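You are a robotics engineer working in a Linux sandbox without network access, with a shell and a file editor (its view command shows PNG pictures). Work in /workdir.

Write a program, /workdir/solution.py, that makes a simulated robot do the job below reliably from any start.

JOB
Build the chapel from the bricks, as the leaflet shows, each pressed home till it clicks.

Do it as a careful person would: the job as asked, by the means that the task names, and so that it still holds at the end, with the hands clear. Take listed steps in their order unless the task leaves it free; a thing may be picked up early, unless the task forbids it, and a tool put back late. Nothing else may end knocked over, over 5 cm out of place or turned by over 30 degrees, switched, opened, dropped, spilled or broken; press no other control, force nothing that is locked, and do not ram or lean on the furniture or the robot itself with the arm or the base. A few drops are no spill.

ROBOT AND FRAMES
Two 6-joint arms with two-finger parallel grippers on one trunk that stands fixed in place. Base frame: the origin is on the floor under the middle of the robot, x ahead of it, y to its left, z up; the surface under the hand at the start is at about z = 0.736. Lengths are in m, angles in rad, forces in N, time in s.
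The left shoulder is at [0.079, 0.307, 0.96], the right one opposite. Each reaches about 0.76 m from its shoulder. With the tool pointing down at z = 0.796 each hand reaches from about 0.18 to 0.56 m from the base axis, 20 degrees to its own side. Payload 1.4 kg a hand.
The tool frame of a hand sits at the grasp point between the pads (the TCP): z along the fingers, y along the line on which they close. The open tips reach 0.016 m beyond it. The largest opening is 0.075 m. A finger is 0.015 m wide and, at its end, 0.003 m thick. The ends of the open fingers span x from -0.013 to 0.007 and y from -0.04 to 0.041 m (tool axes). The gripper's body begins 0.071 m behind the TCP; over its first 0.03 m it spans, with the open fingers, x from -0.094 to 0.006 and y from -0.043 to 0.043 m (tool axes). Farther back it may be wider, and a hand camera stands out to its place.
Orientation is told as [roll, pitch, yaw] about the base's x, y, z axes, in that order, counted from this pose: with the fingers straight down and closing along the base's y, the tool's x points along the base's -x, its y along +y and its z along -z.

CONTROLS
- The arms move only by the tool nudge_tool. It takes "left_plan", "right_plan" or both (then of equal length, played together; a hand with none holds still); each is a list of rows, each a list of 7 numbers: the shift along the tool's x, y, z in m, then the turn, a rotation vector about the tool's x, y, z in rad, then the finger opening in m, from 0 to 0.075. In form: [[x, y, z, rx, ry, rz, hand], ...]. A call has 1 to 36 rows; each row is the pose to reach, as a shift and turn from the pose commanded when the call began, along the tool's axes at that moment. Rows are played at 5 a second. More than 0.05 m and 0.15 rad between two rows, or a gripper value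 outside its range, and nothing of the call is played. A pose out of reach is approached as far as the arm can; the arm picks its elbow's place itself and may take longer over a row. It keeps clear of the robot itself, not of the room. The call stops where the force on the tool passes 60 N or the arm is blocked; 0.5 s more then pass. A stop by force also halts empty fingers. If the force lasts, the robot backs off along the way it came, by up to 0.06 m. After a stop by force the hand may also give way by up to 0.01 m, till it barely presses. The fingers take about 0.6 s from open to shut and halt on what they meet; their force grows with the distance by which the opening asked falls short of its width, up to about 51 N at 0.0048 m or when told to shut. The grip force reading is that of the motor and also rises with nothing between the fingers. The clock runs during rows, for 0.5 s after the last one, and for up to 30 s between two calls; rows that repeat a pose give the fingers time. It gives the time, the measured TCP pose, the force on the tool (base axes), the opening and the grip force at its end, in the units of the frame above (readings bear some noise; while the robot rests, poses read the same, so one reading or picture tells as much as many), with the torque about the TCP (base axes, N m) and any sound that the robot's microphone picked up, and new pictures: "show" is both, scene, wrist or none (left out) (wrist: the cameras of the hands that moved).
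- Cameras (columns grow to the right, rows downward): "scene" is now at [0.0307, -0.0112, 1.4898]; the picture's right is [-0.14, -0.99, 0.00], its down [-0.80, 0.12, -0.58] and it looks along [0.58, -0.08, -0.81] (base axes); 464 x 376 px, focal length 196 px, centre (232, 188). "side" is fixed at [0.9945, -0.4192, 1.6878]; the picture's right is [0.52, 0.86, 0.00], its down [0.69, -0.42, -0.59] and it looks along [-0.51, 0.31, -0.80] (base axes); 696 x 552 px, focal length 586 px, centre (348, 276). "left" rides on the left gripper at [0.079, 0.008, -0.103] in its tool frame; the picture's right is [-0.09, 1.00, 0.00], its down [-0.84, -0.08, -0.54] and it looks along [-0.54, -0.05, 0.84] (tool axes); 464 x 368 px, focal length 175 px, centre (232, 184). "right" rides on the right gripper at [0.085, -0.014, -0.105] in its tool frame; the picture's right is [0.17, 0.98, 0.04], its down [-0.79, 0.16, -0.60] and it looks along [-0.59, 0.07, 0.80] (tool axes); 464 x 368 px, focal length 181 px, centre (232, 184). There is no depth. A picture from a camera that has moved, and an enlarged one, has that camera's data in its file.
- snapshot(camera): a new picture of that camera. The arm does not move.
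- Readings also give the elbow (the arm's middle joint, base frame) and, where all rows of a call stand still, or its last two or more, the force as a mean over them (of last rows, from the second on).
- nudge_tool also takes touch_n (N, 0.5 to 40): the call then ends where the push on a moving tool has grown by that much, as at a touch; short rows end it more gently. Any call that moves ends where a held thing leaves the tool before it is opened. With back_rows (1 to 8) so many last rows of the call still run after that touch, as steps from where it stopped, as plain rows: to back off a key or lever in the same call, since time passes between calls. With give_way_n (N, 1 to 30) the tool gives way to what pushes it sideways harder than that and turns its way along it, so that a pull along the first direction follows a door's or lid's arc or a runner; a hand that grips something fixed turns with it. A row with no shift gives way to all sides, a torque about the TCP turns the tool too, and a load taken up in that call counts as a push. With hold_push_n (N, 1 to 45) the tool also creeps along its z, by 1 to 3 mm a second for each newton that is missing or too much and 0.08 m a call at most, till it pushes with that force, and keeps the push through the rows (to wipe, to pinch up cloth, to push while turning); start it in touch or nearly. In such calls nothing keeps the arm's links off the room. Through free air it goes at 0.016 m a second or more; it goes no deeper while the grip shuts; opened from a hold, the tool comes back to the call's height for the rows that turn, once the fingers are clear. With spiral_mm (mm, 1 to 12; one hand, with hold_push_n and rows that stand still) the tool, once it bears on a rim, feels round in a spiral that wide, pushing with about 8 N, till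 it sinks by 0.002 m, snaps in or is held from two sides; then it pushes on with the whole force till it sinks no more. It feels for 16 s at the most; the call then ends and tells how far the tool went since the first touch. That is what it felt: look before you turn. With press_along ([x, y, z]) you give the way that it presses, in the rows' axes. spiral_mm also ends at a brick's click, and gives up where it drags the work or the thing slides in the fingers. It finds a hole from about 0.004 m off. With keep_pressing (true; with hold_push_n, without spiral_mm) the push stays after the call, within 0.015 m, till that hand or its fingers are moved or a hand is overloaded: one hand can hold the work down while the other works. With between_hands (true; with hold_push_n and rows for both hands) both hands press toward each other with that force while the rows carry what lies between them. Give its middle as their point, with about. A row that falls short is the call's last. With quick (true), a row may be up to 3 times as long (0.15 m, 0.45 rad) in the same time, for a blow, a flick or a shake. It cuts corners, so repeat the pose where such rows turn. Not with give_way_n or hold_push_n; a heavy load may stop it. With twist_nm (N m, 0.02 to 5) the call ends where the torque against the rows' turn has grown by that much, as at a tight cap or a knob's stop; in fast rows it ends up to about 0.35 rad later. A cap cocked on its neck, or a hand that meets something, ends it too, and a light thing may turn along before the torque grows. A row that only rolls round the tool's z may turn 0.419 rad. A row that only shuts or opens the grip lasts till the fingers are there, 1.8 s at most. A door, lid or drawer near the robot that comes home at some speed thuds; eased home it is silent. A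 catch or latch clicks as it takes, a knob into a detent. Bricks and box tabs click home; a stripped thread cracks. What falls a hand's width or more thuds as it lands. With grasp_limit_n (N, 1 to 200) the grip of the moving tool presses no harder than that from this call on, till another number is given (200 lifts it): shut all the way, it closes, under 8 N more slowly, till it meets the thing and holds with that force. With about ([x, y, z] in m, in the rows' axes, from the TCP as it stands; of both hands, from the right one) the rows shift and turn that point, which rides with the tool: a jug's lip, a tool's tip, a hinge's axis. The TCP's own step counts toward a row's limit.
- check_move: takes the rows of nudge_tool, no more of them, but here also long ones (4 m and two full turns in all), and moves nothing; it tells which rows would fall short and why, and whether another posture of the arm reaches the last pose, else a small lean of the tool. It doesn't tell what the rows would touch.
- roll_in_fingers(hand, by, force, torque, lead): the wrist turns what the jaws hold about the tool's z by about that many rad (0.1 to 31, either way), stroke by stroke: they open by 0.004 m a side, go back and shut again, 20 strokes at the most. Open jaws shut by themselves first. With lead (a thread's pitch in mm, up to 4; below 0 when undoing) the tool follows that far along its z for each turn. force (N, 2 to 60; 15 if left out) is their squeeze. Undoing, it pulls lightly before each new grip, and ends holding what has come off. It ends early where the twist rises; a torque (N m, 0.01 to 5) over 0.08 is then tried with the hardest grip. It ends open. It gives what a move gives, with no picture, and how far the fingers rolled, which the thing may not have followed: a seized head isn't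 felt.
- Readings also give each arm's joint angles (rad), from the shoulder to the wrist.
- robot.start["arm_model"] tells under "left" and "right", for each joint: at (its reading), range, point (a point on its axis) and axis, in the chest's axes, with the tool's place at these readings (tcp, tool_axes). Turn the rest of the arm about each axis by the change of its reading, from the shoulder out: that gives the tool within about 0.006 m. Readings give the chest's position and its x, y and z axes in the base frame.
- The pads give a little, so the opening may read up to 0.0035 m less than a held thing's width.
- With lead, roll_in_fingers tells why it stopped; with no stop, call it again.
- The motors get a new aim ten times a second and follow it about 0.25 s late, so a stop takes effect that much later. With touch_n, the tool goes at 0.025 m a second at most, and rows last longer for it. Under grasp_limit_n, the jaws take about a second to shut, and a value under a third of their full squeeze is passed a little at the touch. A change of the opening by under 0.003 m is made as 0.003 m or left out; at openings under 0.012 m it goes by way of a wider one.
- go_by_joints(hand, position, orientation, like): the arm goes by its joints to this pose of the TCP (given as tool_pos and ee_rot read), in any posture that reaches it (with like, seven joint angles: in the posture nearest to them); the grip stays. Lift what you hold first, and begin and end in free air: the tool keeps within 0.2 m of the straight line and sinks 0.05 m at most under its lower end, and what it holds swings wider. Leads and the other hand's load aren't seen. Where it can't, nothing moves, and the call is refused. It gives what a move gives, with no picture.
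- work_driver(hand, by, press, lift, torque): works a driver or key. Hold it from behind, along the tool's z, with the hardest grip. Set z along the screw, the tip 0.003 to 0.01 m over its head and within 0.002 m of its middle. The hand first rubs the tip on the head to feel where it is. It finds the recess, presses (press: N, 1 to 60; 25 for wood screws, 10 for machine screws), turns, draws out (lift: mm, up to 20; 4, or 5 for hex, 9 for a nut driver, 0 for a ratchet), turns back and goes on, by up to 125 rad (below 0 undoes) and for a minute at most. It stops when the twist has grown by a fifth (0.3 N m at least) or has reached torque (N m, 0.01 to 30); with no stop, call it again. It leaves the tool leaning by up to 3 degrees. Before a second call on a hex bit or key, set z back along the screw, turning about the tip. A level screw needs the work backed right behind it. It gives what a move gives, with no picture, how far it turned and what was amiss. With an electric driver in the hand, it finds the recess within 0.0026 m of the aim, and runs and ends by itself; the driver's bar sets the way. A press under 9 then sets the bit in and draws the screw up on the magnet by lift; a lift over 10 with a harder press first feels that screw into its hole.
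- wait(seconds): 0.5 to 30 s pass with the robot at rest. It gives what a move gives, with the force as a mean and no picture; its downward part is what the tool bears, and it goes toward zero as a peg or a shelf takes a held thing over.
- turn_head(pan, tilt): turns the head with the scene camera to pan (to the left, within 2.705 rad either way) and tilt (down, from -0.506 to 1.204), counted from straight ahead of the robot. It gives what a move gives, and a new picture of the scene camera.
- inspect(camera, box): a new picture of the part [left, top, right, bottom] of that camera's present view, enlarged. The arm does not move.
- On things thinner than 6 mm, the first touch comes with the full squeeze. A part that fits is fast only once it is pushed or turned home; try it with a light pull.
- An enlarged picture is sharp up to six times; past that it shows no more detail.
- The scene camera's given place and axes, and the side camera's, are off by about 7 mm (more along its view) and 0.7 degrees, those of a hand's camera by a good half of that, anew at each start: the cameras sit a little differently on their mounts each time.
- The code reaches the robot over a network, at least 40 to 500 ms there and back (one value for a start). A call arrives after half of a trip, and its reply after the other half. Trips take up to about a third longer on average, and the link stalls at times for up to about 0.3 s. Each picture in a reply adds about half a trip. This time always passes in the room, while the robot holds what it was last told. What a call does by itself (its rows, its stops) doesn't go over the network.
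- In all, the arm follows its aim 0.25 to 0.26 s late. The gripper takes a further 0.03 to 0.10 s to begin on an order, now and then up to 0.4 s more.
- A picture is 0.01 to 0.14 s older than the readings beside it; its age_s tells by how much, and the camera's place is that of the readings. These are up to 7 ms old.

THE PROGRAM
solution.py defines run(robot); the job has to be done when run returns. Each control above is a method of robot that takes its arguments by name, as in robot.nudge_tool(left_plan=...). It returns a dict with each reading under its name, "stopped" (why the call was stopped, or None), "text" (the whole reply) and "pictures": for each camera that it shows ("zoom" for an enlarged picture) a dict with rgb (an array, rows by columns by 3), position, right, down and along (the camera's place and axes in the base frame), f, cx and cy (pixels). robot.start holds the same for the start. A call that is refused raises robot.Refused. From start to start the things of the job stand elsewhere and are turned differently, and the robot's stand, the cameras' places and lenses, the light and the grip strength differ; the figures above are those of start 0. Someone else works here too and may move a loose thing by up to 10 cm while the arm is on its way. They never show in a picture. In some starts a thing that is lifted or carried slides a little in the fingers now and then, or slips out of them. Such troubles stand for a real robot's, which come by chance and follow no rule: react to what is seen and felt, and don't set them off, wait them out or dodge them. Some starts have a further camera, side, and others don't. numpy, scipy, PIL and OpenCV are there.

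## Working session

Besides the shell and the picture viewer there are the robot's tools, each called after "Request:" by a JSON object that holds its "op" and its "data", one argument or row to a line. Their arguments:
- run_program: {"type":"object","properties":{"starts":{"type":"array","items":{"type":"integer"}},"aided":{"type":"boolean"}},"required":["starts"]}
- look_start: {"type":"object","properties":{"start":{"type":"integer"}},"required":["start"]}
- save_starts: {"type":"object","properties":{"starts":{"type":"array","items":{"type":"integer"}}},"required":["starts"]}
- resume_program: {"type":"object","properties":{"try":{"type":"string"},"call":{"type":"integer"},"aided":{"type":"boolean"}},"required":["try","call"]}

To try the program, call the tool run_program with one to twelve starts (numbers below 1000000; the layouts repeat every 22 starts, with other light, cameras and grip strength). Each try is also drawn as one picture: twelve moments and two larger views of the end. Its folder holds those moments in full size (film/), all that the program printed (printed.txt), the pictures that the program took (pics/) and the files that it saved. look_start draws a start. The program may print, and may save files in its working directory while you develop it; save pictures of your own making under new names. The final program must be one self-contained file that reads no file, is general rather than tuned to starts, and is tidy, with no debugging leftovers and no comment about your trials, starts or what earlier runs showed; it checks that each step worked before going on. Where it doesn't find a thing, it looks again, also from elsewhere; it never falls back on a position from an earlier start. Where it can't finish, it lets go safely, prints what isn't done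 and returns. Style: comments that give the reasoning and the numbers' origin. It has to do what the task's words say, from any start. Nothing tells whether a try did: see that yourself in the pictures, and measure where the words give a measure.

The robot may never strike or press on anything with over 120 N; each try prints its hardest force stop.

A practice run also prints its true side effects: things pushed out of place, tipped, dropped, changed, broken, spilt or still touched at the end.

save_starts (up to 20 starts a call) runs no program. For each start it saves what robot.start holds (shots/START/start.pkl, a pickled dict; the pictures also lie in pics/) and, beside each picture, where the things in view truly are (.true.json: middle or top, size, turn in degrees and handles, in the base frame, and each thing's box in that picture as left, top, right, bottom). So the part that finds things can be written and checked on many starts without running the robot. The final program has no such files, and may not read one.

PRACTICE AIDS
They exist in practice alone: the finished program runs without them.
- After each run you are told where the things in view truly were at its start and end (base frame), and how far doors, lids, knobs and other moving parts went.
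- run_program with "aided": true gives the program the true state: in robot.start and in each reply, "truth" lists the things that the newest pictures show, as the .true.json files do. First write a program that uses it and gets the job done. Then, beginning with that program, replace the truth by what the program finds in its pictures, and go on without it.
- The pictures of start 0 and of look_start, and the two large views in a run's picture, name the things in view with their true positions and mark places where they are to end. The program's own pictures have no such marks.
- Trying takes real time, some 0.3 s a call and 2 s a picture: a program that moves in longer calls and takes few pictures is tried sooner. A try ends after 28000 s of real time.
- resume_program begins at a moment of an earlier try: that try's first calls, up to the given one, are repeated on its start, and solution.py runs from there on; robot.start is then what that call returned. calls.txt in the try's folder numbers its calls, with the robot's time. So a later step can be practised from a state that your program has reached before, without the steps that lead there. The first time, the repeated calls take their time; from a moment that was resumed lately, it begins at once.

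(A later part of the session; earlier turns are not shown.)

```bash
cd /workdir && cat src/h_build.py; cat dev/debug.py dev/exp7.py dev/seek.py dev/ev.py dev/ed.py
```

```text
# ---------------------------------------------------------------- the job

PATIENCE = 100   # how many moves may go by without a new piece on the chapel; a setback counts as several


class Builder:
    def __init__(self, robot):
        self.robot, self.room = robot, Room()
        self.hands = self.room.arms = [Hand(robot, name, self.room) for name in SIDES]
        self.head_error = None   # how far the head camera's picture of the room has to be raised
        self.oriented = False    # whether both arms have been fitted to that picture
        self.site = None         # where the chapel is to be built
        self.settled = False     # whether the base plate has got there
        self.firm = 0            # how many of the built pieces need no more pressing
        self.misread = []        # places where a hand did not find what the head had seen
        self.unsearched = []     # places where the hands are yet to look for pieces that the head misses

    def only(self, hand):
        """The hand, with the other one out of its way."""
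        for other in self.hands:
            if other is not hand:
                other.park()
        return hand

    def overview(self):
        """Eight enlarged pictures from the head, joined into one with a focal length of 1000 pixels."""
        whole = self.robot.turn_head(pan=0, tilt=0.95)['pictures']['scene']
        middle, scale = np.array([whole['cx'], whole['cy']] * 2), whole['f'] / 1000
        boxes = [middle + scale * np.array([u - 232, v - 188, u + 232, v + 188]) for v in (-55, 313) for u in (-684, -228, 228, 684)]
        return mosaic([self.robot.inspect(camera='scene', box=box.tolist())['pictures']['zoom'] for box in boxes])

    def find_chapel(self, picture):
        """Finds the base plate, and checks that the last few pieces are still on it."""
        room, view = self.room, View(picture)
        camera = shifted(view.frame, UP * (self.head_error or 0))
        frame = Overview(picture, camera, TABLE).base_plate(chapel_parts(room.built))
        if frame is None:
            raise Mishap('the base plate is not in sight')
        if self.head_error is None:
            self.head_error = TABLE - frame[2, 3]
        counts = range(max(room.built - 4, 0), room.built + 1)
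        log('audit', room.built, [round(chapel_support(view, inverse(camera) @ frame, count)) for count in counts])  #D
        room.built = max(counts, key=lambda count: chapel_support(view, inverse(camera) @ frame, count))
        self.firm = min(self.firm, room.built)
        # Till the first piece is on it, either long side may be the front; it is to face the robot.
        half_turn = np.pi * (room.built == 0 and frame[1, 0] > 0)
        room.plate.frame, room.plate.surveyed = flat(*frame[:2, 3], TABLE, yaw_of(frame) + half_turn), True

    def missing(self):
        """The sorts of the pieces that ought to lie on the table but are not known to."""
        room = self.room
        sorts = [step[:2] for step in CHAPEL[room.built:]] + list(SPARES)
        for piece in set(room.loose + [hand.piece for hand in self.hands]) - {None, room.plate}:
            sorts.remove(piece.sort)
        return sorts

    def survey(self):
        room, held, known = self.room, [hand.piece for hand in self.hands], []
        self.only(None)
        picture = self.overview()
        keep(dict(picture, head_error=self.head_error, built=room.built), 'survey')  #D
        if room.plate not in held:
            self.find_chapel(picture)
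            known = [(shape, room.plate.frame @ slot) for shape, slot in chapel_parts(room.built)]
        overview = Overview(picture, shifted(View(picture).frame, UP * self.head_error), TABLE)
        room.outline, room.leaflet = overview.outline, overview.leaflet(known)
        former, room.loose = [piece for piece in room.loose if piece not in held], []
        self.misread += [piece.frame[:2, 3] for piece in former if piece.lost and piece.surveyed]
        room.loose = named([seen for seen in overview.loose_pieces(known)
                            if all(norm(seen.frame[:2, 3] - place) > 0.006 for place in self.misread)], self.missing())
        # A piece that is hidden, or hard to make out from here, is taken to lie where it lay.
        for piece in former:
            alone = all(norm((piece.frame - other.frame)[:3, 3]) > 0.015 for other in room.loose)
            if alone and not piece.lost and piece.sort in self.missing() and not overview.is_bare(piece.shape, piece.frame):
                room.loose.append(piece)
        room.loose.sort(key=lambda piece: norm((piece.frame - room.plate.frame)[:3, 3]))
        room.unknown = overview.leftovers(known + [(piece.shape, piece.frame) for piece in room.loose])
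        self.unsearched = [room.plate.frame[:3, 3]] + room.unknown[:3]
        log('survey', len(room.loose), 'missing', [(c, k.name) for k, c in self.missing()], 'fallen', [p.shape.name for p in room.loose if p.shape not in RESTS], 'plate', six(room.plate.frame), 'leftovers', np.round(room.unknown, 2).tolist())  #D

    def search(self, sorts):
        """Looks with the hands' cameras, from all round, at the next place where a missing piece may be."""
        for swing, hand in product((0, 1.3, -0.8), self.hands):
            piece = self.only(hand).search(self.unsearched[0], -swing * hand.side, sorts)
            if piece and self.room.is_in_place(piece):   # it has dropped onto its own studs, and only needs pressing
                self.room.built, self.room.clicks_due = self.room.built + 1, 1
            elif piece:
                self.room.loose.insert(0, piece)
            if piece:
                return
        del self.unsearched[0]

    def get_bearings(self):
        """Fits both arms to the head's picture of the table. That counts only if the base plate lay still meanwhile."""
        before = self.room.plate.frame
        for hand in self.hands:
            hand.forget()
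            self.only(hand).get_bearings()
        self.survey()
        self.oriented = norm(before[:2, 3] - self.room.plate.frame[:2, 3]) < 0.005

    def carry(self, piece, hand, grasp, frame):
        if self.only(hand).take(piece, grasp):
            hand.set_down(frame)
            return True
        return False

    def move_plate(self):
        room, plan = self.room, self.room.plate_carry(self.site)
        if plan is None:
            raise Impasse('the base plate cannot be taken')
        if self.carry(room.plate, *plan):
            self.survey()
            self.settled = room.suits(room.plate.frame)

    def fetch(self, pieces, site):
        """One move that makes any of these pieces handier; False if there is none."""
        room = self.room
        for piece in pieces:
            plan = room.detour(piece, site)
            if plan:
                self.carry(piece, *plan)
                return True
        for piece in pieces:
            plan = None if any(room.holds(piece, piece.frame, room.boxes([piece]))) else room.rake(piece)
            if plan:
                self.only(plan[0]).rake(piece, *plan[1:])
                return True
        return False

    def add_piece(self, piece):
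        room = self.room
        ways = room.direct(piece.frame, CHAPEL[room.built], room.plate.frame, room.boxes([piece]))
        _, hand, grasp, slot = min(ways, key=lambda way: way[0])
        if self.only(hand).take(piece, grasp):
            self.fit(hand, piece, slot)

    def fit(self, hand, piece, slot):
        room, fitting = self.room, Fitting(hand, slot)
        room.clicks_due += 1
        try:
            fitting.seat()
            if not room.clicks_due and not piece.shape.narrow:
                fitting.slide_back(self.site)
        except Mishap:
            log('  trouble', __import__('sys').exc_info()[1])  #D
            # A piece that the studs have taken must not be carried off: the chapel would come along.
            if not (hand.piece and fitting.offset is not None and fitting.offset[2, 3] < 0.02 and fitting.comes_along()):
                room.clicks_due = 0
                raise
        room.loose.remove(piece)
        room.built += 1
        fitting.let_go()

    def make_firm(self):
        """Presses on the newest piece once more if a click is still due, or if no later piece will press on it."""
        room, (shape, colour, slot) = self.room, CHAPEL[self.room.built - 1]
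        if room.clicks_due or room.built == len(CHAPEL) or shape in (TILE, SLOPE):
            piece = Piece(shape, colour, room.plate.frame @ slot)
            ways = [(hand, grasp) for hand, grasp in product(self.hands, grasps_of(shape)) if can_build(hand, piece.frame, grasp)]
            if ways:
                hand, grasp = min(ways, key=lambda way: (way[0].is_parked(), abs(way[0].joints_for(piece.frame @ way[1].hand)[5])))
                self.only(hand).press_on_top(piece, grasp)
        log('BUILT', room.built, colour, shape.name, 't', max(hand.reply['t'] for hand in self.hands), 'due', room.clicks_due)  #D
        self.firm, room.clicks_due = room.built, 0

    def next_move(self):
        room = self.room
        missing = [sort for sort in dict.fromkeys(self.missing()) if sort not in SPARES]
        if missing and self.unsearched:
            return self.search(missing)
        if self.site is None:
            self.site = room.choose_site()
            if self.site is None:
                raise Impasse('there is no room to build within reach')
            self.settled = self.site is room.plate.frame
            log('site', six(self.site), self.settled)  #D
        site, queue = room.plate.frame if self.settled else self.site, room.queue()
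        blocking = [piece for piece in queue if piece and (piece.perched or not self.settled and piece in room.in_the_way(site))]
        if self.fetch(blocking, site):
            return None
        if not self.settled:
            if room.in_the_way(site, 0.004):
                raise Impasse('there is no room for the base plate')
            return self.move_plate()
        if self.firm < room.built:
            return self.make_firm()
        # Pieces that lie awkwardly are fetched first, while the chapel is still low and no obstacle.
        awkward = [piece for piece in queue if piece and not room.is_handy(piece, site)]
        if self.fetch(awkward, site):
            return None
        if queue[0] is None:
            raise Impasse(f'no {CHAPEL[room.built].colour} {CHAPEL[room.built].shape.name} is in sight')
        if queue[0] in awkward:
            self.settled = False
            raise Impasse(f'the {queue[0].name} is out of reach')
        return self.add_piece(queue[0])

    def lift_hands(self):
        for hand in self.hands:
            if not hand.is_parked():
                hand.rise()

    def look_again(self):
        """Lifts the hands clear, surveys the table and puts down what they hold."""
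        self.lift_hands()
        self.survey()
        self.settled = self.settled and self.room.suits(self.room.plate.frame)
        if not self.settled:
            self.site = None
        elif norm(self.site[:3, 3] - self.room.plate.frame[:3, 3]) > 0.03:
            self.site = self.room.plate.frame
        for hand in self.hands:
            if hand.piece:
                frame = self.room.spot_for(hand)
                if frame is None:
                    raise Impasse(f'there is no room to set down the {hand.piece.name}')
                self.only(hand).set_down(frame, just_surveyed=True)
                self.survey()

    def forgive(self):
        self.misread = []
        for hand in self.hands:
            hand.failed = []

    def build(self):
        """Works till the head sees the whole chapel, or till it has long got no further."""
        for hand in self.hands:
            hand.jump(hand.joints_for(hand.home))
        record, patience, unsure = 0, PATIENCE, True
        while patience > 0:
            try:
                if unsure or self.firm == len(CHAPEL):
                    self.look_again()
                    unsure = False
                if self.firm == len(CHAPEL):
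                    return True
                if self.oriented:
                    self.next_move()
                else:
                    self.get_bearings()
                patience -= 1
            except (Mishap, self.robot.Refused) as trouble:
                print(f'Looking again: {trouble}')
                log('MISHAP', trouble); dump(self)  #D
                patience, unsure = patience - 5, True
                if isinstance(trouble, Impasse):
                    patience -= 10
                    self.forgive()
            if self.room.built > record:
                record, patience = self.room.built, PATIENCE
                self.forgive()
        return False

    def give_up(self):
        """Sets down what the hands hold and takes them away."""
        for hand in self.hands:
            with suppress(Mishap, self.robot.Refused):
                if hand.piece:
                    hand.let_down()
            with suppress(Mishap, self.robot.Refused):
                hand.park()
        print('Not done:', ', '.join(f'{colour} {shape.name}' for shape, colour, _ in CHAPEL[self.room.built:])
              or 'the last look at the chapel')


def run(robot):
    builder = Builder(robot)
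    if builder.build():
        print('The chapel is built.')
    else:
        builder.give_up()
import pickle as _pk, time as _tm, os as _os
np.set_printoptions(precision=2, suppress=True, linewidth=200, floatmode='maxprec')
_N=[0]; _T0=_tm.time()
def six(F,d=1): return np.r_[F[:3,3]*1000,np.degrees(turn_of(F))].round(d)
def log(*a):
    with open('trace.txt','a') as f: f.write(f'[{_N[0]:03d}] '+' '.join(f'{x:.2f}' if isinstance(x,(float,np.floating)) else str(x) for x in a)+'\n')
def trace(**k):
    with open('trace.pkl','ab') as f: _pk.dump(k,f)
def keep(pic,tag):
    _N[0]+=1; _pk.dump(pic,open(f'k{_N[0]:03d}_{tag}.pkl','wb'))
def shot(view,tag,*items,bad=True):
    _N[0]+=1
    _pk.dump(dict(f=view.f,centre=view.centre,frame=view.frame,png=cv2.imencode('.png',view.rgb,[cv2.IMWRITE_PNG_COMPRESSION,3])[1],items=[([(s.name,f) for s,f in p],F,[(getattr(s,'name',None) or (1 if s is FINGERS[1] else -1),o,m) for s,o,m in b]) for p,F,b in items]),open(f's{_N[0]:03d}_{tag}.pkl','wb'))
class _Tap:
    def __init__(s,r): s._r=r; s.start=r.start; s.Refused=r.Refused
    def __getattr__(s,n):
        f=getattr(s._r,n)
        def g(**k):
            try: r=f(**k)
            except s.Refused as e: log('REFUSED',n,e); raise
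            x=' | '.join(l for l in r['text'].split('\n') if l and not l.startswith(('t:','left_','right_','chest','head ','right joints','left joints','heard','stops so far')))
            if x and n not in('inspect','turn_head','snapshot'): log('    TEXT',n,x[:400])
            if r.get('truth'): _Tap.truth=r['truth']
            return r
        return g
_run=run
def run(robot):
    try: _run(_Tap(robot))
    except Exception:
        import traceback; log('CRASH',traceback.format_exc()); raise
    finally: log('END real',_tm.time()-_T0,'cpu',_tm.process_time())
def dump(b):
    r=b.room; P=lambda p: p and (p.shape.name,p.colour,p.frame)
    _pk.dump(dict(plate=r.plate and r.plate.frame,outline=r.outline,leaflet=r.leaflet,found=[P(p) for p in r.loose],built=r.built,site=b.site,
        hands=[dict(joints=h.joints,error=h.error,mount=h.mount,width=h.width,held=h.held,grasp=h.grasp and tuple(h.grasp),piece=P(h.piece)) for h in b.hands]),open(f'd{_N[0]:03d}.pkl','wb'))
_print=print
def print(*a):
    if not str(a[0]).startswith('Looking'): _print(' '.join(map(str,a))[:60])

# own fault injection: the fingers are opened over or near the chapel
_hover=Fitting.hover; _inj={}
def _h(self):
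    _hover(self); h=self.hand; n=self.room.built
    rng=_inj.setdefault('rng',np.random.default_rng(int(h.robot.start['left_tool_pos'][0]*1e4)))
    if n not in _inj and n<=_LAST:
        _inj[n]=1
        if rng.random()<_P:
            for _ in range(30):
                T=h.bringing(shifted(self.place,[*rng.normal(0,.03,2),rng.uniform(.03,.06)])@pose(turn=np.append(rng.normal(0,.25,2),rng.normal(0,.4))))
                if fits(h,T,.075,self.room.boxes([h.piece]),.02): break
            log('INJECT',n,h.piece.name); h.travel(T); h.grip(.075); h.rise(.03); h.grip(0); h.check()
    if n>_LAST: raise KeyboardInterrupt
Fitting.hover=_h
_LAST,_P=17,.45
_sv=Builder.survey
def _s(self):
    _sv(self)
    if 'rng' in _inj and self.missing():
        r=self.robot.nudge_tool(left_plan=[[0]*6+[self.hands[0].opening]],show='scene'); T=r.get('truth') or []
        B=[t for t in T if 'base plate' in t['name']]
        for t in T:
            if B and any(t['name'].startswith(c) for k,c in self.missing()):
                F=flat(*B[0]['centre'][:2],B[0]['foot_top_z'][0],yaw_of(self.room.plate.frame))
                log('TRUE',t['name'][:22],(apply(inverse(F),t['centre'])*1000).round(),'tilt',t.get('tilt'),(np.subtract(t['foot_top_z'],F[2,3])*1000).round())
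Builder.survey=_s
import sys,glob,time; sys.path.insert(0,'/workdir/dev')
from show import *
def loadk(run,n):
    d=pickle.load(open(f'/workdir/runs/{run}/k{int(n):03d}_seek.pkl','rb')); v=View.__new__(View); v.__dict__.update(d['view'])
    return v,d['camera'],[(SHP[k],c) for k,c in d['sorts']],[(SHP[s],f,c) for s,f,c in d['known']]
def one(run,n,s=.75):
    v,cam,sorts,known=loadk(run,n); t=time.time(); r=find_strayed(v,cam,TABLE,*sorts[0],known); img=v.rgb.copy()
    if r: G=inverse(cam)@r.frame; draw(v,seen_edges([(r.shape,np.eye(4))],G,.0008,[(a,b,0) for a,b,_ in known]),G,img,1,(0,255,255))
    img=cv2.resize(img,None,fx=s,fy=s,interpolation=cv2.INTER_AREA); cv2.putText(img,f'{run[9:]}:{n} '+(f'q{r.quality:.2f} w{r.worth:.0f}' if r else '-')+f' {time.time()-t:.0f}s',(3,12),0,.45,(255,255,0)); return img
if __name__=='__main__':
    ims=[one(a.split(':')[0],n) for a in sys.argv[1:] for n in a.split(':')[1].split(',')]
    ims+=[0*ims[0]]*(-len(ims)%4 if len(ims)>4 else 0); cv2.imwrite('/workdir/tmp/a.png',np.vstack([np.hstack(ims[i:i+4]) for i in range(0,len(ims),4)])[...,::-1])
import sys,re
a,b=int(sys.argv[2]),int(sys.argv[3]); pat=sys.argv[4] if len(sys.argv)>4 else 'INJECT|TRUE|survey|search|take|MISHAP|BUILT|set down|rake'
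L=open(f'/workdir/runs/{sys.argv[1]}/trace.txt').read().split('\n')
for i,l in enumerate(L):
    m=re.match(r'\[(\d+)\]',l)
    if m and a<=int(m[1])<=b and (re.search(pat,l) or 'sight' in l and 'MISHAP' in L[i+1]):
        l=re.sub(r'np.float\d+\(([\d.]{1,4})\d*\)',r'\1',l); l=re.sub(r'array|[(),\']| brick|is not where it was seen|plate \[.*?\]|lean 14.82| t [\d.]+$','',l); l=re.sub(r'(\d\d)\.\d*',r'\1',l)
        print(re.sub(r' +',' ',l)[:170])
def sub(path,*pairs):
    p='/workdir/'+path; s=open(p).read()
    for a,b in zip(pairs[::2],pairs[1::2]):
        assert s.count(a)==1,(path,s.count(a),a[:80]); s=s.replace(a,b)
    open(p,'w').write(s)
def between(path,a,b,new):
    """replace from the start of a up to (not including) b"""
    p='/workdir/'+path; s=open(p).read(); assert s.count(a)==1,(path,s.count(a),a); i=s.index(a); j=s.index(b,i+1) if b else len(s)
    open(p,'w').write(s[:i]+new+s[j:])
```

```bash
cd /workdir && cat src/g_fit.py; sed -n 1,40p dev/show.py; cat dev/make.py dev/lib.py; ls -d runs/034* 
```

```text
# ---------------------------------------------------------------- fitting a piece on its studs

class Fitting:
    """Sets the held piece on the studs of its place and presses it home.

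    The studs only take a piece that is within half a millimetre, the arm lands it within about
    one, and a piece that is slid over the studs drags the light base plate along. So the piece
    is set down lightly, measured, lifted and set down anew, till it sinks onto the studs.
    """

    TRIES = 40
    TRY_FORCE = 8        # sinks a piece that has found its studs by a millimetre or more
    LIFT = 0.01          # between tries; the piece then stays below the top of a neighbour
    # The pictures show a piece 4.6 mm above its place on top of the studs, 3.2 mm on their lead-in, 0.3 mm when home.
    ON_TOPS, ENTERED, HOME = 0.0046, 0.0039, 0.0019
    # The measure is least sure along the line of sight, so later tries are spread out that way.
    SEARCH = np.array([0, 0, 0, 0, 0, 0, 0.6, -0.6, 0, 1.2, -1.2]) / 1000
    SPREAD = (0.005, 0.005, 0.002, 0.03, 0.03, 0.05)

    def __init__(self, hand, slot):
        self.hand, self.room, self.slot, self.shape = hand, hand.room, slot, hand.piece.shape
        self.place = self.room.plate.frame @ slot
        self.parts = [(shape, inverse(slot) @ frame) for shape, frame in chapel_parts(self.room.built)]
        self.beside = [(shape, frame) for shape, frame in self.parts[1:] if abs(frame[2, 3]) < 0.001]
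        # The side on which the piece will touch a neighbour, in the place's axes.
        self.toward = np.zeros(3)
        for way in ((1, 0, 0), (-1, 0, 0), (0, 1, 0), (0, -1, 0)):
            nudged = footprint(self.shape, pose(np.multiply(way, 0.002)))
            if any(overlap(nudged, footprint(*part)) > 1e-5 for part in self.beside):
                self.toward += way
        self.offset = None   # the piece's pose, as seen from its place
        self.slant = None    # the line of sight to the piece, per unit of descent
        self.quality = 0     # of the last fit of the chapel
        self.rests = []      # the heights measured while the piece rested on top of the studs
        self.slid = False    # whether it has moved in the fingers since then

    def measure(self, wide=False, pressed=False):
        """Measures the piece and the chapel in one picture, so that the camera's errors cancel.

        Pressed, the links bend by more than the readings tell, but the piece stays where it was on the studs.
        """
        hand = self.hand
        view = hand.look((apply(hand.camera @ hand.held, self.shape.middle) + self.place[:3, 3]) / 2, 0.1 if wide else 0.047)
        guess = hand.held @ inverse(self.offset) if pressed else inverse(hand.camera) @ self.place
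        if not wide:
            self.slid = hand.has_slid(view, [(shape, guess @ frame, 0.001) for shape, frame in self.beside])
        blinds = hand.blinds() + [(self.shape, hand.held, 0.001)]
        if wide:
            seen, quality = locate_on_studs(view, self.parts, guess, 0.014, self.SPREAD, blinds,
                                            turns=(-0.1, -0.05, 0, 0.05, 0.1), lifts=(-0.005, 0, 0.005))
        else:
            seen, quality = locate(view, self.parts, guess, 0.005, self.SPREAD, blinds=blinds, keep=2,
                                   lifts=(0, 0.003) if pressed else (0,))
            # A close picture may match one stud off; a wide one shows the plate's outline as well.
            if quality < self.quality - 0.08 or norm((inverse(guess) @ seen)[:2, 3]) > 0.005:
                return self.measure(True, pressed)
        self.quality = quality
        self.note = f'q {hand.qh:.2f} {quality:.2f} moved {six(inverse(guess) @ seen)[[0, 1, 5]]}'  #D
        shot(view, 'fit', ([(self.shape, np.eye(4))], hand.held, hand.blinds()), (self.parts, seen, blinds))  #D
        if quality < 0.6:
            raise Mishap('the chapel is not where it was seen')
        self.place, self.offset = hand.camera @ seen, inverse(seen) @ hand.held
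        self.slant = apply(hand.held, self.shape.middle) @ seen[:3, :3]
        self.slant /= -self.slant[2]
        self.room.plate.frame = levelled(self.place) @ inverse(self.slot)
        return seen

    def hover(self):
        """Brings the piece over its place, 5 mm off from a neighbour."""
        hand, expected = self.hand, levelled(self.place)
        hand.travel(hand.bringing(expected @ pose(UP * HOVER_HEIGHT - 0.005 * self.toward)))
        hand.see_held()
        self.rests, self.slid = [], False
        seen = self.measure(wide=True)
        log('  hover', six(self.offset), self.note, 'tilt', np.degrees(turn_of(self.place @ inverse(levelled(self.place))))[:2])  #D
        if norm(self.place[:3, 3] - expected[:3, 3]) > 0.02:
            raise Mishap('the base plate has been moved')
        expected[2, 3] = TABLE + self.slot[2, 3]
        hand.learn(seen, expected, (0.008, 0.008, 0.002, 0.008, 0.008, 0.05))
        self.place = hand.camera @ seen

    def rates(self):
        """How the piece shifts and turns, in its place's axes, per joint."""
        hand = self.hand
        axes = chain(hand.side, hand.joints + hand.error[:6])[1]
        rates = jacobian(axes, (hand.camera @ hand.held)[:3, 3] - hand.error[6:])
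        return np.vstack([self.place[:3, :3].T @ rates[:3], self.place[:3, :3].T @ rates[3:]])

    def correction(self, miss, joints):
        """The turns of these joints that best undo a miss, and what is left of it, in what the studs allow."""
        allowed = np.array([0.00025, 0.00025, 0.00025, 0.02, 0.02, 0.0004 / self.shape.radius])
        rates = self.rates() * joints / allowed[:, None]
        turns = np.linalg.lstsq(rates, -miss / allowed, rcond=None)[0]
        return turns, norm(rates @ turns + miss / allowed)

    def peck(self, landing, moving, height):
        """Lifts the piece and sets it down at the joint angles landing, coming toward the neighbour if there is one."""
        hand, toward = self.hand, self.place[:3, :3] @ self.toward
        outward = flat(0, 0, 0, landing[0] + hand.error[0])[:3, 0]
        back = height * self.place[:3, 2] - 0.003 * outward * (outward @ toward)
        aims, run = hand.descent(landing, back, np.where(self.toward @ self.rates()[:3] < 0, -1, 1), moving)
        # Aiming 3 mm too deep keeps the lifting joints running, and the path straight, till the piece touches.
        drop = run * hand.LIFTING
        aims += [landing + drop * deeper / height + hand.lag(np.sign(drop)) for deeper in (0, 0.003)]
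        aims += [aims[-1] + hand.pushing(-self.TRY_FORCE * UP, self.place[:3, 3], landing)] * 2
        self.room.clicks_due = max(self.room.clicks_due, 1)   # any click so far was another piece's
        hand.play(aims)
        hand.check()

    def at_height(self, height):
        """Where the line of sight to the piece passes this height above the place.

        A picture tells directions to 0.05 mm here, but distances only to about 1 mm.
        """
        return self.offset[:3, 3] + self.slant * (self.offset[2, 3] - height)

    def position(self):
        """Where the piece is. The error in distance is the same in each picture, and shows when it rests on the studs."""
        return self.at_height(self.offset[2, 3] + self.ON_TOPS - np.median(self.rests or self.ON_TOPS))

    def position_if_entered(self):
        """The point of the line of sight that is most nearly over the place."""
        along = self.offset[:2, 3] @ self.slant[:2] / (self.slant[:2] @ self.slant[:2])
        return self.offset[:3, 3] - along * self.slant

    def may_have_entered(self):
        point = self.position_if_entered()
        return norm(point[:2]) < 0.0009 and -0.0015 < point[2] < self.ON_TOPS + 0.0005

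    def has_entered(self):
        point = self.position()
        return self.may_have_entered() and point[2] < self.ENTERED and norm(point[:2]) < 0.0025

    def is_home(self):
        return self.has_entered() and (self.position()[2] + self.position_if_entered()[2]) / 2 < self.HOME

    def press(self):
        """Presses harder and harder till the piece is seen to be home and has clicked. True if the studs have it."""
        hand, pressed = self.hand, self.TRY_FORCE
        for force in (15, 24, 34, 44, PRESS_LIMIT):
            hand.bear_down(self.place[:3, 3], ((pressed + force) / 2, force, force))
            pressed, stopped = force, hand.aim is None
            self.measure(pressed=True)
            self.room.clicks_due = max(self.room.clicks_due, not self.is_home())
            log('  press', force, six(self.offset, 2), self.position() * 1000, self.position_if_entered()[2] * 1000, self.note, hand.reply[hand.name + '_wrist_force'], self.room.clicks_due)  #D
            trace(kind='press', step=self.room.built, arm=hand.name, force=force, offset=self.offset, slant=self.slant, due=self.room.clicks_due, p=self.position(), e=self.position_if_entered())  #D
            if not self.room.clicks_due or stopped or force > 15 and not self.has_entered():
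                break
            if norm((hand.held - hand.measured[0])[:3, 3]) > 0.002:   # the grip passes on no more than this
                break
        hand.ease_off(self.place[:3, 3], pressed)
        self.measure(pressed=True)
        log('  relaxed', six(self.offset, 2), self.position() * 1000, self.note)  #D
        return self.is_home() or self.has_entered() and self.comes_along()

    def comes_along(self):
        """Lifts the hand a little and looks if the chapel stays behind. If not, it is put back."""
        hand, down, place = self.hand, self.hand.tool, self.place
        hand.rise(0.013)
        self.place = shifted(place, UP * 0.005)
        try:
            self.measure(wide=True)
            log('  lift test', six(inverse(place) @ self.place), self.note)  #D
            if self.place[2, 3] < place[2, 3] + 0.006 and tilt_of(self.place) < 0.03:
                return False
        except Mishap:
            if self.room.clicks_due:   # neither seen nor heard: the chapel has been moved away
                raise
        hand.glide(down)
        self.place = place
        return True

    def seat(self):
        """Ends with the piece in the fingers and on its studs, and home unless that takes more than the grip."""
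        hand, trim, counts, miss = self.hand, np.zeros(6), np.zeros(6), None
        for attempt in range(self.TRIES):
            if not hand.reaches(hand.bringing(self.place @ pose(UP * self.LIFT))):
                raise Mishap('the chapel has shifted out of reach')
            if miss is None or self.slid:
                # Down past the neighbour, well clear of it, and off to the side, to see the piece on top of the studs.
                self.hover()
                aside = (inverse(self.place) @ hand.tool)[:3, 1].round()
                aim = UP * self.ON_TOPS - 0.004 * self.toward + 0.003 * aside * (aside @ self.toward == 0)
                moving, miss = np.ones(6, bool), None
                self.peck(hand.joints_for(hand.bringing(self.place @ pose(aim))), moving, 0.027)
            else:
                aim = UP * self.ON_TOPS + self.SEARCH[attempt % len(self.SEARCH)] * self.slant * (1, 1, 0)
                for joints in ((1, 2, 3), (0, 1, 2, 3), (0, 1, 2, 3, 5), range(6)):   # the fewer move, the less it scatters
                    moving = np.isin(np.arange(6), joints)
                    turns, left = self.correction(miss - (*aim, 0, 0, 0), moving)
                    if left < 1:
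                        break
                self.peck(hand.joints + turns + trim * moving, moving, self.LIFT)
            self.measure()
            resting = abs(self.position()[2] - self.ON_TOPS) < (0.001 if len(self.rests) > 2 else 0.0025)
            if resting and not self.may_have_entered() and self.at_height(self.ON_TOPS) @ self.toward < 0.0001:
                self.rests.append(self.offset[2, 3])
            trace(kind='peck', step=self.room.built, arm=hand.name, n=attempt, moving=moving, offset=self.offset, slant=self.slant, toward=self.toward, place=self.place, p=self.position(), e=self.position_if_entered(), due=self.room.clicks_due)  #D
            log('  peck', attempt, ''.join(str(k + 1) for k in np.flatnonzero(moving)).ljust(6), six(self.offset, 2), self.position() * 1000, self.note, 'SLID' * int(self.slid))  #D
            if self.has_entered() or norm(self.position()[:2]) < 0.0007:
                if self.press():
                    return
                resting = False
            first, miss = miss is None, np.concatenate([self.position(), turn_of(self.offset)])
            if norm(miss[:3] - aim) > 0.012:   # it has caught on something
                miss = None
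            elif resting and not first:
                # What the landings miss by, on average, is a fault of the lags and is trimmed away.
                counts += moving
                fault = np.clip(miss - (*aim, 0, 0, 0), -np.repeat([0.003, 0.03], 3), np.repeat([0.003, 0.03], 3))
                fault *= (1, 1, 0, moving[4], moving[4], moving[5])
                trim += np.maximum(1 / (counts + 1.5), 0.2) * self.correction(fault, moving)[0]
        raise Mishap(f'the {hand.piece.name} does not go onto its studs')

    def slide_back(self, site):
        """Each try drags the base plate a little. The hand that still holds the new piece slides it back to site."""
        hand, plate = self.hand, self.room.plate
        tool = levelled(site @ inverse(plate.frame)) @ hand.tool
        tool[2, 3] = hand.tool[2, 3]
        strayed = norm(footprint(BASE, site) - footprint(BASE, plate.frame)).max()
        if 0.012 < strayed < 0.06 and hand.reaches(tool) and not self.room.in_the_way(site, 0.004):
            log('  slide back', strayed * 1000)  #D
            hand.follow([hand.joints_for(tool)], pace=0.02)
            self.place = hand.camera @ hand.held
            self.measure(pressed=True)

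    def let_go(self):
        """Opens the fingers and lifts the hand, making sure that the chapel stays behind."""
        hand, free = self.hand, self.hand.grasp.width + 0.0013
        hand.piece, opening = None, hand.grasp.width + (0.002 if self.shape is TILE else 0.014)
        for attempt in range(3):
            hand.play([hand.joints] * 4, opening)
            # Beside the tile the fingers may jam between the studs. Hanging from them, the base plate
            # slips down a little each time they shut and open.
            if attempt or hand.width < free:
                hand.rise(0.005)
                for _ in range(6):
                    hand.grip(0)
                    hand.grip(opening)
                    log('  opened', hand.width * 1000)  #D
                    if hand.width > free:
                        break
            if not self.comes_along():
                break
        hand.rise(0.03)
        if not self.has_stayed():
            raise Mishap(f'the {self.shape.name} is not seen on the chapel')

    def has_stayed(self):
        """Whether the chapel, seen from above after letting go, looks more like one with the new piece than without."""
        hand, built = self.hand, self.room.built
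        view = hand.look(self.place[:3, 3], 0.07)
        seen, quality = locate(view, self.parts + [(self.shape, np.eye(4))], inverse(hand.camera) @ self.place, 0.007,
                               self.SPREAD, blinds=hand.blinds())
        without, with_it = (chapel_support(view, seen @ inverse(self.slot), count, hand.blinds()) for count in (built - 1, built))
        log('  stayed', quality, with_it - without); shot(view, 'stay', (self.parts + [(self.shape, np.eye(4))], seen, hand.blinds()))  #D
        return quality > 0.6 and with_it > without
import sys,glob; sys.path.insert(0,'/workdir/dev')
from lib import *
SHP={s.name:s for s in sum(RESTS.values(),[BASE])+[f for k in RESTS for f in falls(k,True)]}; SHP.update(FINGERS)
def load(run,n):
    d=pickle.load(open(glob.glob(f'/workdir/runs/{run}*/s{int(n):03d}_*.pkl')[0],'rb'))
    F=d['frame']; v=View(dict(rgb=cv2.imdecode(d['png'],1),f=d['f'],cx=d['centre'][0]+.5,cy=d['centre'][1]+.5,right=F[:3,0],down=F[:3,1],along=F[:3,2],position=F[:3,3]))
    return v,[([(SHP[s],f) for s,f in p],G,[(SHP[s],o,m) for s,o,m in b]) for p,G,b in d['items']]
def render(run,n,s=1.0,bare=False):
    v,items=load(run,n); img=cv2.resize(v.rgb,None,fx=s,fy=s,interpolation=cv2.INTER_CUBIC)
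    for k,(p,G,b) in enumerate(items if not bare else ()):
        back=inverse(G); rows=visible_edges(p,back[:3,3],.0012,[(so,back@o,m) for so,o,m in b]); draw(v,rows,G,img,s,((255,0,255),(255,255,0))[k%2])
    cv2.putText(img,f'{run} {n}',(4,16),0,.5,(255,0,0),1); return img
if __name__=='__main__':
    s=float(sys.argv[1]); ims=[]
    for a in sys.argv[2:]:
        run,ns=a.split(':'); ims+=[render(run,n.rstrip('b'),s,n.endswith('b')) for n in ns.split(',')]
    cols=max(1,int(1400//ims[0].shape[1])); ims+= [0*ims[0]]*(-len(ims)%cols if len(ims)>cols else 0)
    cv2.imwrite('/workdir/tmp/a.png',np.vstack([np.hstack(ims[i:i+cols]) for i in range(0,len(ims),cols)])[...,::-1])
import glob,sys
src=''.join(open(f).read() for f in sorted(glob.glob('/workdir/src/*.py')))
if sys.argv[1:]==['final']:
    src=''.join(l for l in src.splitlines(True) if not l.rstrip().endswith('#D'))
else:
    src+='\n\n'+open('/workdir/dev/debug.py').read()+''.join(open(f).read() for f in sys.argv[1:])
compile(src,'solution.py','exec'); open('/workdir/solution.py','w').write(src); print(len(src.splitlines()),'lines')
import glob,sys,pickle
sys.path.insert(0,'/workdir/dev')
for _f in sorted(glob.glob('/workdir/src/*.py')): exec(compile(open(_f).read(),_f,'exec'),globals())
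from mont import mont
np.set_printoptions(precision=4,suppress=True,linewidth=170)
def draw(v,rows,frame,img=None,s=2,col=(255,255,0)):
    if img is None: img=cv2.resize(v.rgb,None,fx=s,fy=s,interpolation=cv2.INTER_CUBIC)
    _,px,_=v.lay(rows,frame)
    for u,w in (px+0.5)*s-0.5:
        if 0<=u<img.shape[1]-1 and 0<=w<img.shape[0]-1: img[int(round(w)),int(round(u))]=col
    return img
def truth_pose(t): return flat(t['centre'][0],t['centre'][1],t['foot_top_z'][0],np.radians(t['yaw']))
SH={'base plate':BASE,'building tile':TILE,'building plate':PLATE,'sloped':SLOPE,'two-by-two':B22,'two-by-three':B23,'two-by-four':B24,'one-by-two':B12,'one-by-four':B14}
def shape_of(n): return next(v for k,v in SH.items() if k in n)
runs/034_start15
runs/034_start24
runs/034_start32
runs/034_start9
```

```bash
cd /workdir && cat src/d_arm.py
```

```text
# ---------------------------------------------------------------- the arms

# The links as robot.start["arm_model"] gives them. Both arms are counted here with the right one's signs.
SIDES = {'left': 1, 'right': -1}
SHOULDER, SHOULDER_OUT = np.array([0.06, 0.3, 0.96]), 0.02
UPPER_ARM, FOREARM, WRIST_LINK = 0.264, np.array([-0.06, 0, 0.245]), 0.074
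WRIST_TO_TCP = np.array([0.044, 0, 0.1663])
JOINT_LOW = np.array([-2.58, -1.54, 0.3, -1.536, 0.035, -2.06])   # the elbow is straight at 0.24
JOINT_HIGH = np.array([2.58, 2.06, 3.05, 1.536, 3.107, 2.06])
FINGERS_DOWN = np.diag([-1.0, 1.0, -1.0])
# Leaning the hand by this much puts the grasp point under the wrist, so a press does not bend the wrist.
UPRIGHT = np.arctan2(WRIST_TO_TCP[0], WRIST_TO_TCP[2])
WIDEST = 0.075


def chain(side, joints):
    """The tool's pose at these joint angles, and each joint's axis as a point and a direction."""
    turn, shoulder, elbow, pitch, sway, roll = joints
    links = (((SHOULDER[0], side * SHOULDER[1], SHOULDER[2]), (0, 0, 1), turn),
             ((SHOULDER_OUT, 0, 0), (0, 1, 0), shoulder),
             ((0, 0, UPPER_ARM), (0, 1, 0), elbow),
             (FOREARM, (0, 1, 0), pitch - np.pi),
             ((0, 0, -WRIST_LINK), (-1, 0, 0), sway - np.pi / 2),
             ((0, 0, 0), (0, 0, -1), roll))
    frame, axes = np.eye(4), []
    for place, axis, angle in links:
        frame = frame @ pose(place, np.multiply(axis, angle))
        axes.append((frame[:3, 3], frame[:3, :3] @ axis))
    return frame @ pose(turn=FINGERS_DOWN) @ pose(WRIST_TO_TCP), axes


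def solve(side, tool):
    """The joint angles for a tool pose, and how much farther the arm could stretch (below 0: too far)."""
    wrist = apply(tool, -WRIST_TO_TCP) - SHOULDER * (1, side, 1)
    turn = np.arctan2(wrist[1], wrist[0])
    hand = flat(0, 0, 0, -turn)[:3, :3] @ tool[:3, :3] @ FINGERS_DOWN
    pitch = np.arctan2(hand[0, 2], hand[2, 2])
    out = np.hypot(wrist[0], wrist[1]) - SHOULDER_OUT + WRIST_LINK * np.sin(pitch)
    up = wrist[2] + WRIST_LINK * np.cos(pitch)
    fore = norm(FOREARM)
    bend = np.arccos(np.clip((out ** 2 + up ** 2 - UPPER_ARM ** 2 - fore ** 2) / (2 * UPPER_ARM * fore), -1, 1))
    shoulder = np.arctan2(out, up) - np.arctan2(fore * np.sin(bend), UPPER_ARM + fore * np.cos(bend))
    elbow = bend - np.arctan2(FOREARM[0], FOREARM[2])
    joints = (turn, shoulder, elbow, pitch - shoulder - elbow + np.pi,
              np.pi / 2 + np.arcsin(np.clip(hand[1, 2], -1, 1)), -np.arctan2(hand[1, 0], hand[1, 1]))
    return np.array(joints), UPPER_ARM + fore - np.hypot(out, up)


def jacobian(axes, point):
    """How a point that rides with the tool shifts and turns, per joint."""
    return np.array([np.concatenate([np.cross(axis, point - at), axis]) for at, axis in axes]).T


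# A finger's outline as the hand's camera shows it, in tool axes with y counted from the pad: from the
# root of the slanted far edge round the tip to the root of the straight near edge.
FINGER_OUTLINE = np.array([(-35.8, 0, -30), (-16.6, 0, 1.6), (-1.6, 0, 17.6), (5.5, 1.7, 16), (6, 2.8, 14.5),
                           (5.9, 7.6, -12.2), (6, 12.8, -25)]) / 1000
FINGER_BODY = np.array([(0, 0, 16), (6, 0, 16), (6, 3, 16), (0, 3, 16), (-16.6, 0, 1.6), (-54, 0, -60),
                        (6, 0, -60), (6, 27, -60), (-54, 27, -60)]) / 1000
FINGERS = {side: Solid(FINGER_BODY * (1, side, 1)) for side in (-1, 1)}
TIP = np.array([0.003, 0, 0.016])   # midway between the fingers' very ends


def finger_edges(opening):
    """Edge samples of both fingers' outlines; the fingers are darker than anything behind them."""
    rows = []
    for side in (-1, 1):
        corners = (FINGER_OUTLINE + (0, opening / 2, 0)) * (1, side, 1)
        for a, b in zip(corners, corners[1:]):
            count = max(3, int(norm(b - a) / 0.001))
            rows += [(*(a + (b - a) * (k + 0.5) / count), *(b - a) / norm(b - a), -side, 1) for k in range(count)]
    return np.array(rows)


class Arm:
    """One arm: where its tool truly is, what its camera sees, and moves that allow for the joints' friction."""

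    # Friction keeps each joint this far (rad) behind its aim, by the way it runs; refined from the readings.
    USUAL_LAGS = {-1: np.array([8, 32, 19, 18, 17, 15]) / 1000, 1: np.array([8, 26, 18, 18, 17, 15]) / 1000}
    # A joint has to run at least this far for its lag to be the same every time.
    RUN_UP = np.array([0.012, 0.025, 0.025, 0.025, 0.025, 0.025])
    LIFTING = np.array([0, 1, 1, 1, 0, 0], bool)   # the joints that move the tool straight up and down
    STIFFNESS = np.array([80.0, 80.0, 80.0, 10.0, 10.0, 10.0])   # N m per rad

    def __init__(self, robot, name, room):
        self.robot, self.name, self.side, self.room = robot, name, SIDES[name], room
        self.forget()
        self.lags = {way: lags.copy() for way, lags in self.USUAL_LAGS.items()}
        self.aim = None            # the joint angles last commanded; None after a call that ended early
        self.opening = WIDEST
        self.note(robot.start)
        self.lens = robot.start['pictures'][name]
        self.mount = self.told_mount = inverse(chain(self.side, self.joints)[0]) @ View(self.lens).frame
        self.knows_fingers = False

    def forget(self):
        self.error = np.zeros(9)   # the six joints' zero errors and the shoulder's shift
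        self.sightings = []

    def listen(self, reply):
        """A brick clicks as it goes home and pops as it comes loose."""
        heard = reply.get('heard') or ''
        if heard: log('    heard', repr(heard))  #D
        self.room.clicks_due = max(self.room.clicks_due + heard.count('pop') - heard.count('click'), 0)
        return reply

    def note(self, reply):
        self.reply = self.listen(reply)
        turn = Rotation.from_euler('xyz', reply[self.name + '_ee_rot']).as_matrix() @ FINGERS_DOWN
        self.joints = solve(self.side, pose(reply[self.name + '_tool_pos'], turn))[0]
        self.width = reply[self.name + '_width']
        if reply.get('stopped'):   # that resets the aims of both arms
            for arm in self.room.arms:
                arm.aim = None
        return reply

    def tool_at(self, joints):
        return shifted(chain(self.side, joints + self.error[:6])[0], self.error[6:])

    @property
    def tool(self):
        return self.tool_at(self.joints)

    @property
    def camera(self):
        return self.tool @ self.mount

    def joints_for(self, tool):
        return solve(self.side, shifted(tool, -self.error[6:]))[0] - self.error[:6]

    def radius(self, points):
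        """How far points are from the upright axis that the arm turns about."""
        return norm(points[..., :2] - SHOULDER[:2] * (1, self.side) - self.error[6:8])

    def outward(self, points):
        away = (points - SHOULDER * (1, self.side, 1) - self.error[6:]) * (1, 1, 0)
        return away / norm(away)[..., None]

    def reaches(self, tool, spare=0.004):
        """Whether the pose is in reach, with room in every joint for the lag and the run-up."""
        joints, slack = solve(self.side, shifted(tool, -self.error[6:]))
        joints = joints - self.error[:6]
        return slack > spare and (joints > JOINT_LOW + 0.08).all() and (joints < JOINT_HIGH - 0.08).all()

    def joints_near(self, tool, inward=0.0):
        """Joint angles for a pose, drawn toward the arm's axis by inward or as far as it takes to reach it."""
        for _ in range(20):
            joints, slack = solve(self.side, shifted(tool, -self.error[6:] - inward * self.outward(tool[:3, 3])))
            if slack > 0.002:
                break
            inward += 0.0025 - slack
        return np.clip(joints - self.error[:6], JOINT_LOW + 0.05, JOINT_HIGH - 0.05)

    # ------------------------------------------------------------ seeing

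    def look(self, point, reach):
        """An enlarged picture that shows at least reach on every side of a point in the room."""
        lens, point = self.lens, apply(inverse(self.camera), point)
        size = np.array(lens['rgb'].shape[1::-1], float)
        depth = max(point[2], 0.03)
        half = size / 2 * np.clip(reach / depth * lens['f'] / (size[1] / 2), 1 / 5.5, 1)
        middle = np.clip(lens['f'] * point[:2] / depth + (lens['cx'], lens['cy']), half, size - half)
        box = np.concatenate([middle - half, middle + half]).tolist()
        for _ in range(3):   # after a fast move the arm creeps on for a while, and a picture is older than its pose
            view = View(self.listen(self.robot.inspect(camera=self.name, box=box))['pictures']['zoom'])
            crept = norm(view.frame[:3, 3] - (chain(self.side, self.joints)[0] @ self.told_mount)[:3, 3])
            if crept > .0008: log('    crept', crept * 1000)  #D
            self.joints = solve(self.side, view.frame @ inverse(self.told_mount))[0]
            if crept < 0.002:
                break
        return view

    def blinds(self, opening=None):
        """The fingers as things that hide others, in the camera's frame."""
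        half = (self.width if opening is None else opening) / 2
        return [(FINGERS[side], inverse(self.mount) @ pose((0, side * half, 0)), 0.001) for side in (-1, 1)]

    def find_own_fingers(self):
        """Fits the open fingers' outline, which tells how the camera truly sits on its bracket."""
        view, rows = self.look(self.tool[:3, 3], 0.046), finger_edges(self.width)
        told, tries = inverse(self.told_mount), []
        for lift in (-0.006, 0, 0.006):
            frame = shifted(told, lift * told[:3, 3] / norm(told[:3, 3]))
            scores = view.slide(rows, frame, 30, 2)
            shift = np.array(np.unravel_index(scores.argmax(), scores.shape))[::-1] - 30
            frame = shifted(frame, np.append(shift * 2 * frame[2, 3] / view.f, 0))
            frame = view.refine(rows, frame, [0.004] * 3 + [0.007] * 3, prior=told)
            tries.append((view.quality(rows, frame), frame))
        quality, frame = max(tries, key=lambda attempt: attempt[0])
        if quality > 0.75:
            self.mount = inverse(frame)
        return quality > 0.75

    def learn(self, seen, known, doubt):
        """Refits the arm's errors to one more sighting: a pose in the camera's frame that is known in the room.

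        doubt holds the uncertainty of the known pose: three shifts and three turns, in the room's axes.
        """
        self.sightings.append((self.joints, self.mount @ seen, known, np.array(doubt)))
        usual = np.array([0.02, 0.025, 0.025, 0.04, 0.04, 0.05, 0.02, 0.02, 0.015])
        for _ in range(3):
            matrix, vector = np.diag(usual ** -2), -self.error / usual ** 2
            for joints, relative, truth, spread in self.sightings[-60:]:
                tool, axes = chain(self.side, joints + self.error[:6])
                placed = tool @ relative
                miss = np.concatenate([truth[:3, 3] - placed[:3, 3] - self.error[6:], turn_of(truth @ inverse(placed))])
                rates = np.hstack([jacobian(axes, placed[:3, 3]), np.eye(6, 3)])
                weight = spread ** -2 / (1 + (miss / spread / 4) ** 2)
                matrix, vector = matrix + rates.T @ (rates * weight[:, None]), vector + rates.T @ (weight * miss)
            self.error = self.error + np.linalg.solve(matrix, vector)

    # ------------------------------------------------------------ moving

    def jump(self, joints):
        """Commands an absolute pose, after which the aim is known again."""
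        tool = chain(self.side, joints)[0]
        angles = Rotation.from_matrix(tool[:3, :3] @ FINGERS_DOWN).as_euler('xyz')
        self.note(self.robot.go_by_joints(hand=self.name, position=tool[:3, 3].tolist(), orientation=angles.tolist()))
        self.aim = None if self.reply['stopped'] else np.array(joints, float)

    def present_aim(self):
        if self.aim is None:
            with suppress(self.robot.Refused):
                self.jump(self.joints)
        self.aim = self.joints if self.aim is None else self.aim
        return self.aim

    def play(self, path, opening=None):
        """Commands a path of joint angles, one row each or more where a step is too long for a row."""
        if opening is not None:
            self.opening = float(np.clip(opening, 0, WIDEST))
        steps = [(self.present_aim(), chain(self.side, self.aim)[0])]
        for joints in np.clip(path, JOINT_LOW, JOINT_HIGH):
            start, count = steps[-1][0], 1
            while True:
                between = [start + (joints - start) * (k + 1) / count for k in range(count)]
                frames = [steps[-1][1]] + [chain(self.side, angles)[0] for angles in between]
                moves = [inverse(a) @ b for a, b in zip(frames, frames[1:])]
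                excess = max(max(norm(move[:3, 3]) / 0.047, norm(turn_of(move)) / 0.13) for move in moves)
                if excess <= 1:
                    break
                count = max(count + 1, int(count * excess))
            steps += zip(between, frames[1:])
        while len(steps) > 1:
            rows, back = [], inverse(steps[0][1])
            for _, frame in steps[1:37]:
                turn = turn_of(back @ frame)
                if norm(turn) > 1.6:   # beyond this, rotation vectors differ by more than the turns between them
                    break
                rows.append([*(back @ frame)[:3, 3].tolist(), *turn.tolist(), self.opening])
            steps = steps[len(rows):]
            self.note(self.robot.nudge_tool(**{self.name + '_plan': rows}))
            self.aim = steps[0][0]
            if self.reply['stopped'] or 'out of reach' in self.reply['text']:
                self.aim = None
                break
        return self.reply

    def lag(self, way):
        return way * np.where(way > 0, self.lags[1], self.lags[-1])

    def descent(self, landing, back, ways=1, moving=True):
        """Aims that lift the tool and bring it down to the joint angles landing from the offset back.

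        Each joint ends by running steadily one way, so it trails its aim by the same angle each time, which
        is added to the aims. That repeats to within a millimetre, where small corrections in place would
        stick and jump. The sideways joints take their run-up first, in the directions ways; those that
        are not in moving keep their aims in the middle of their play, so friction holds them.
        Also returns each joint's run.
        """
        drop = (landing - self.joints_near(shifted(self.tool_at(landing), back))) * self.LIFTING
        across = ways * self.RUN_UP * (moving & ~self.LIFTING)
        drop_lag, across_lag = self.lag(np.sign(drop)), self.lag(np.sign(across))
        raised = landing - drop + self.lag(-np.sign(drop))
        aims = [np.where(self.LIFTING, raised, self.joints)] * 2
        if across.any():
            aims += [raised - across + self.lag(-np.sign(across))] * 2
            aims += [raised - across * share + across_lag for share in (0.6, 0.3)]
        aims += [landing - drop * share + drop_lag - across * rest + across_lag
                 for share, rest in ((1, 0.1), (0.75, 0), (0.5, 0), (0.25, 0))]
        return aims, drop + across

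    def ease_onto(self, tool):
        """Comes down to a pose in free air, and learns the lags from where the joints stop."""
        landing = self.joints_near(tool)
        aims, run = self.descent(landing, UP * 0.016)
        way = np.sign(run)
        self.play(aims + [landing - run * self.LIFTING * share + self.lag(way) for share in (0.1, 0, 0)])
        if self.aim is not None:
            trailing = (self.aim - self.joints) * way
            trace(kind='lag', arm=self.name, joints=self.joints, trailing=trailing, run=run, lag=self.lag(way) * way, tool=self.tool)  #D
            for sign, lags in self.lags.items():
                # A joint that is far off its usual lag has been held up by something else than friction.
                telling = (run * sign > 0.01) & (np.abs(trailing / self.USUAL_LAGS[sign] - 1) < 0.6)
                lags += 0.3 * (trailing - lags) * telling

    def sink(self, by):
        """Goes on down after ease_onto. No joint turns round, so the lags stay as they are."""
        drop = (self.joints_near(shifted(self.tool, -UP * by)) - self.joints) * self.LIFTING
        self.play([self.aim + drop * share for share in (0.3, 0.6, 0.85, 1, 1)])

    def follow(self, path, opening=None, pace=1.0):
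        """Runs straight, in joint angles, to each point of path, with every running joint's aim leading by its lag.

        The row that takes up the slack before each leg also keeps the trailing arm from cutting the corner.
        pace is the most that a joint turns in a row.
        """
        aims, start = [], self.joints
        for end in path:
            lead = self.lag(np.sign(end - start) * (np.abs(end - start) > 0.003))
            if lead.any():
                aims += list(np.linspace(start, end, 2 + int(np.abs(end - start).max() / pace)) + lead)
                start = end
        return self.play(aims + aims[-1:] * 2 or [start], opening)

    def glide(self, tool, opening=None):
        """Goes gently and straight to a pose nearby."""
        return self.follow([self.joints_near(tool)], opening, 0.05)

    def pushing(self, force, point, joints):
        """How far the joints' aims have to lead for the hand to push with force at a point in the room."""
        axes = chain(self.side, joints + self.error[:6])[1]
        return jacobian(axes, point - self.error[6:])[:3].T @ force / self.STIFFNESS

    def grip(self, opening):
        self.play([self.present_aim()] * 3, opening)

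    def wait(self, seconds=0.5):
        return self.note(self.robot.wait(seconds=seconds))
```

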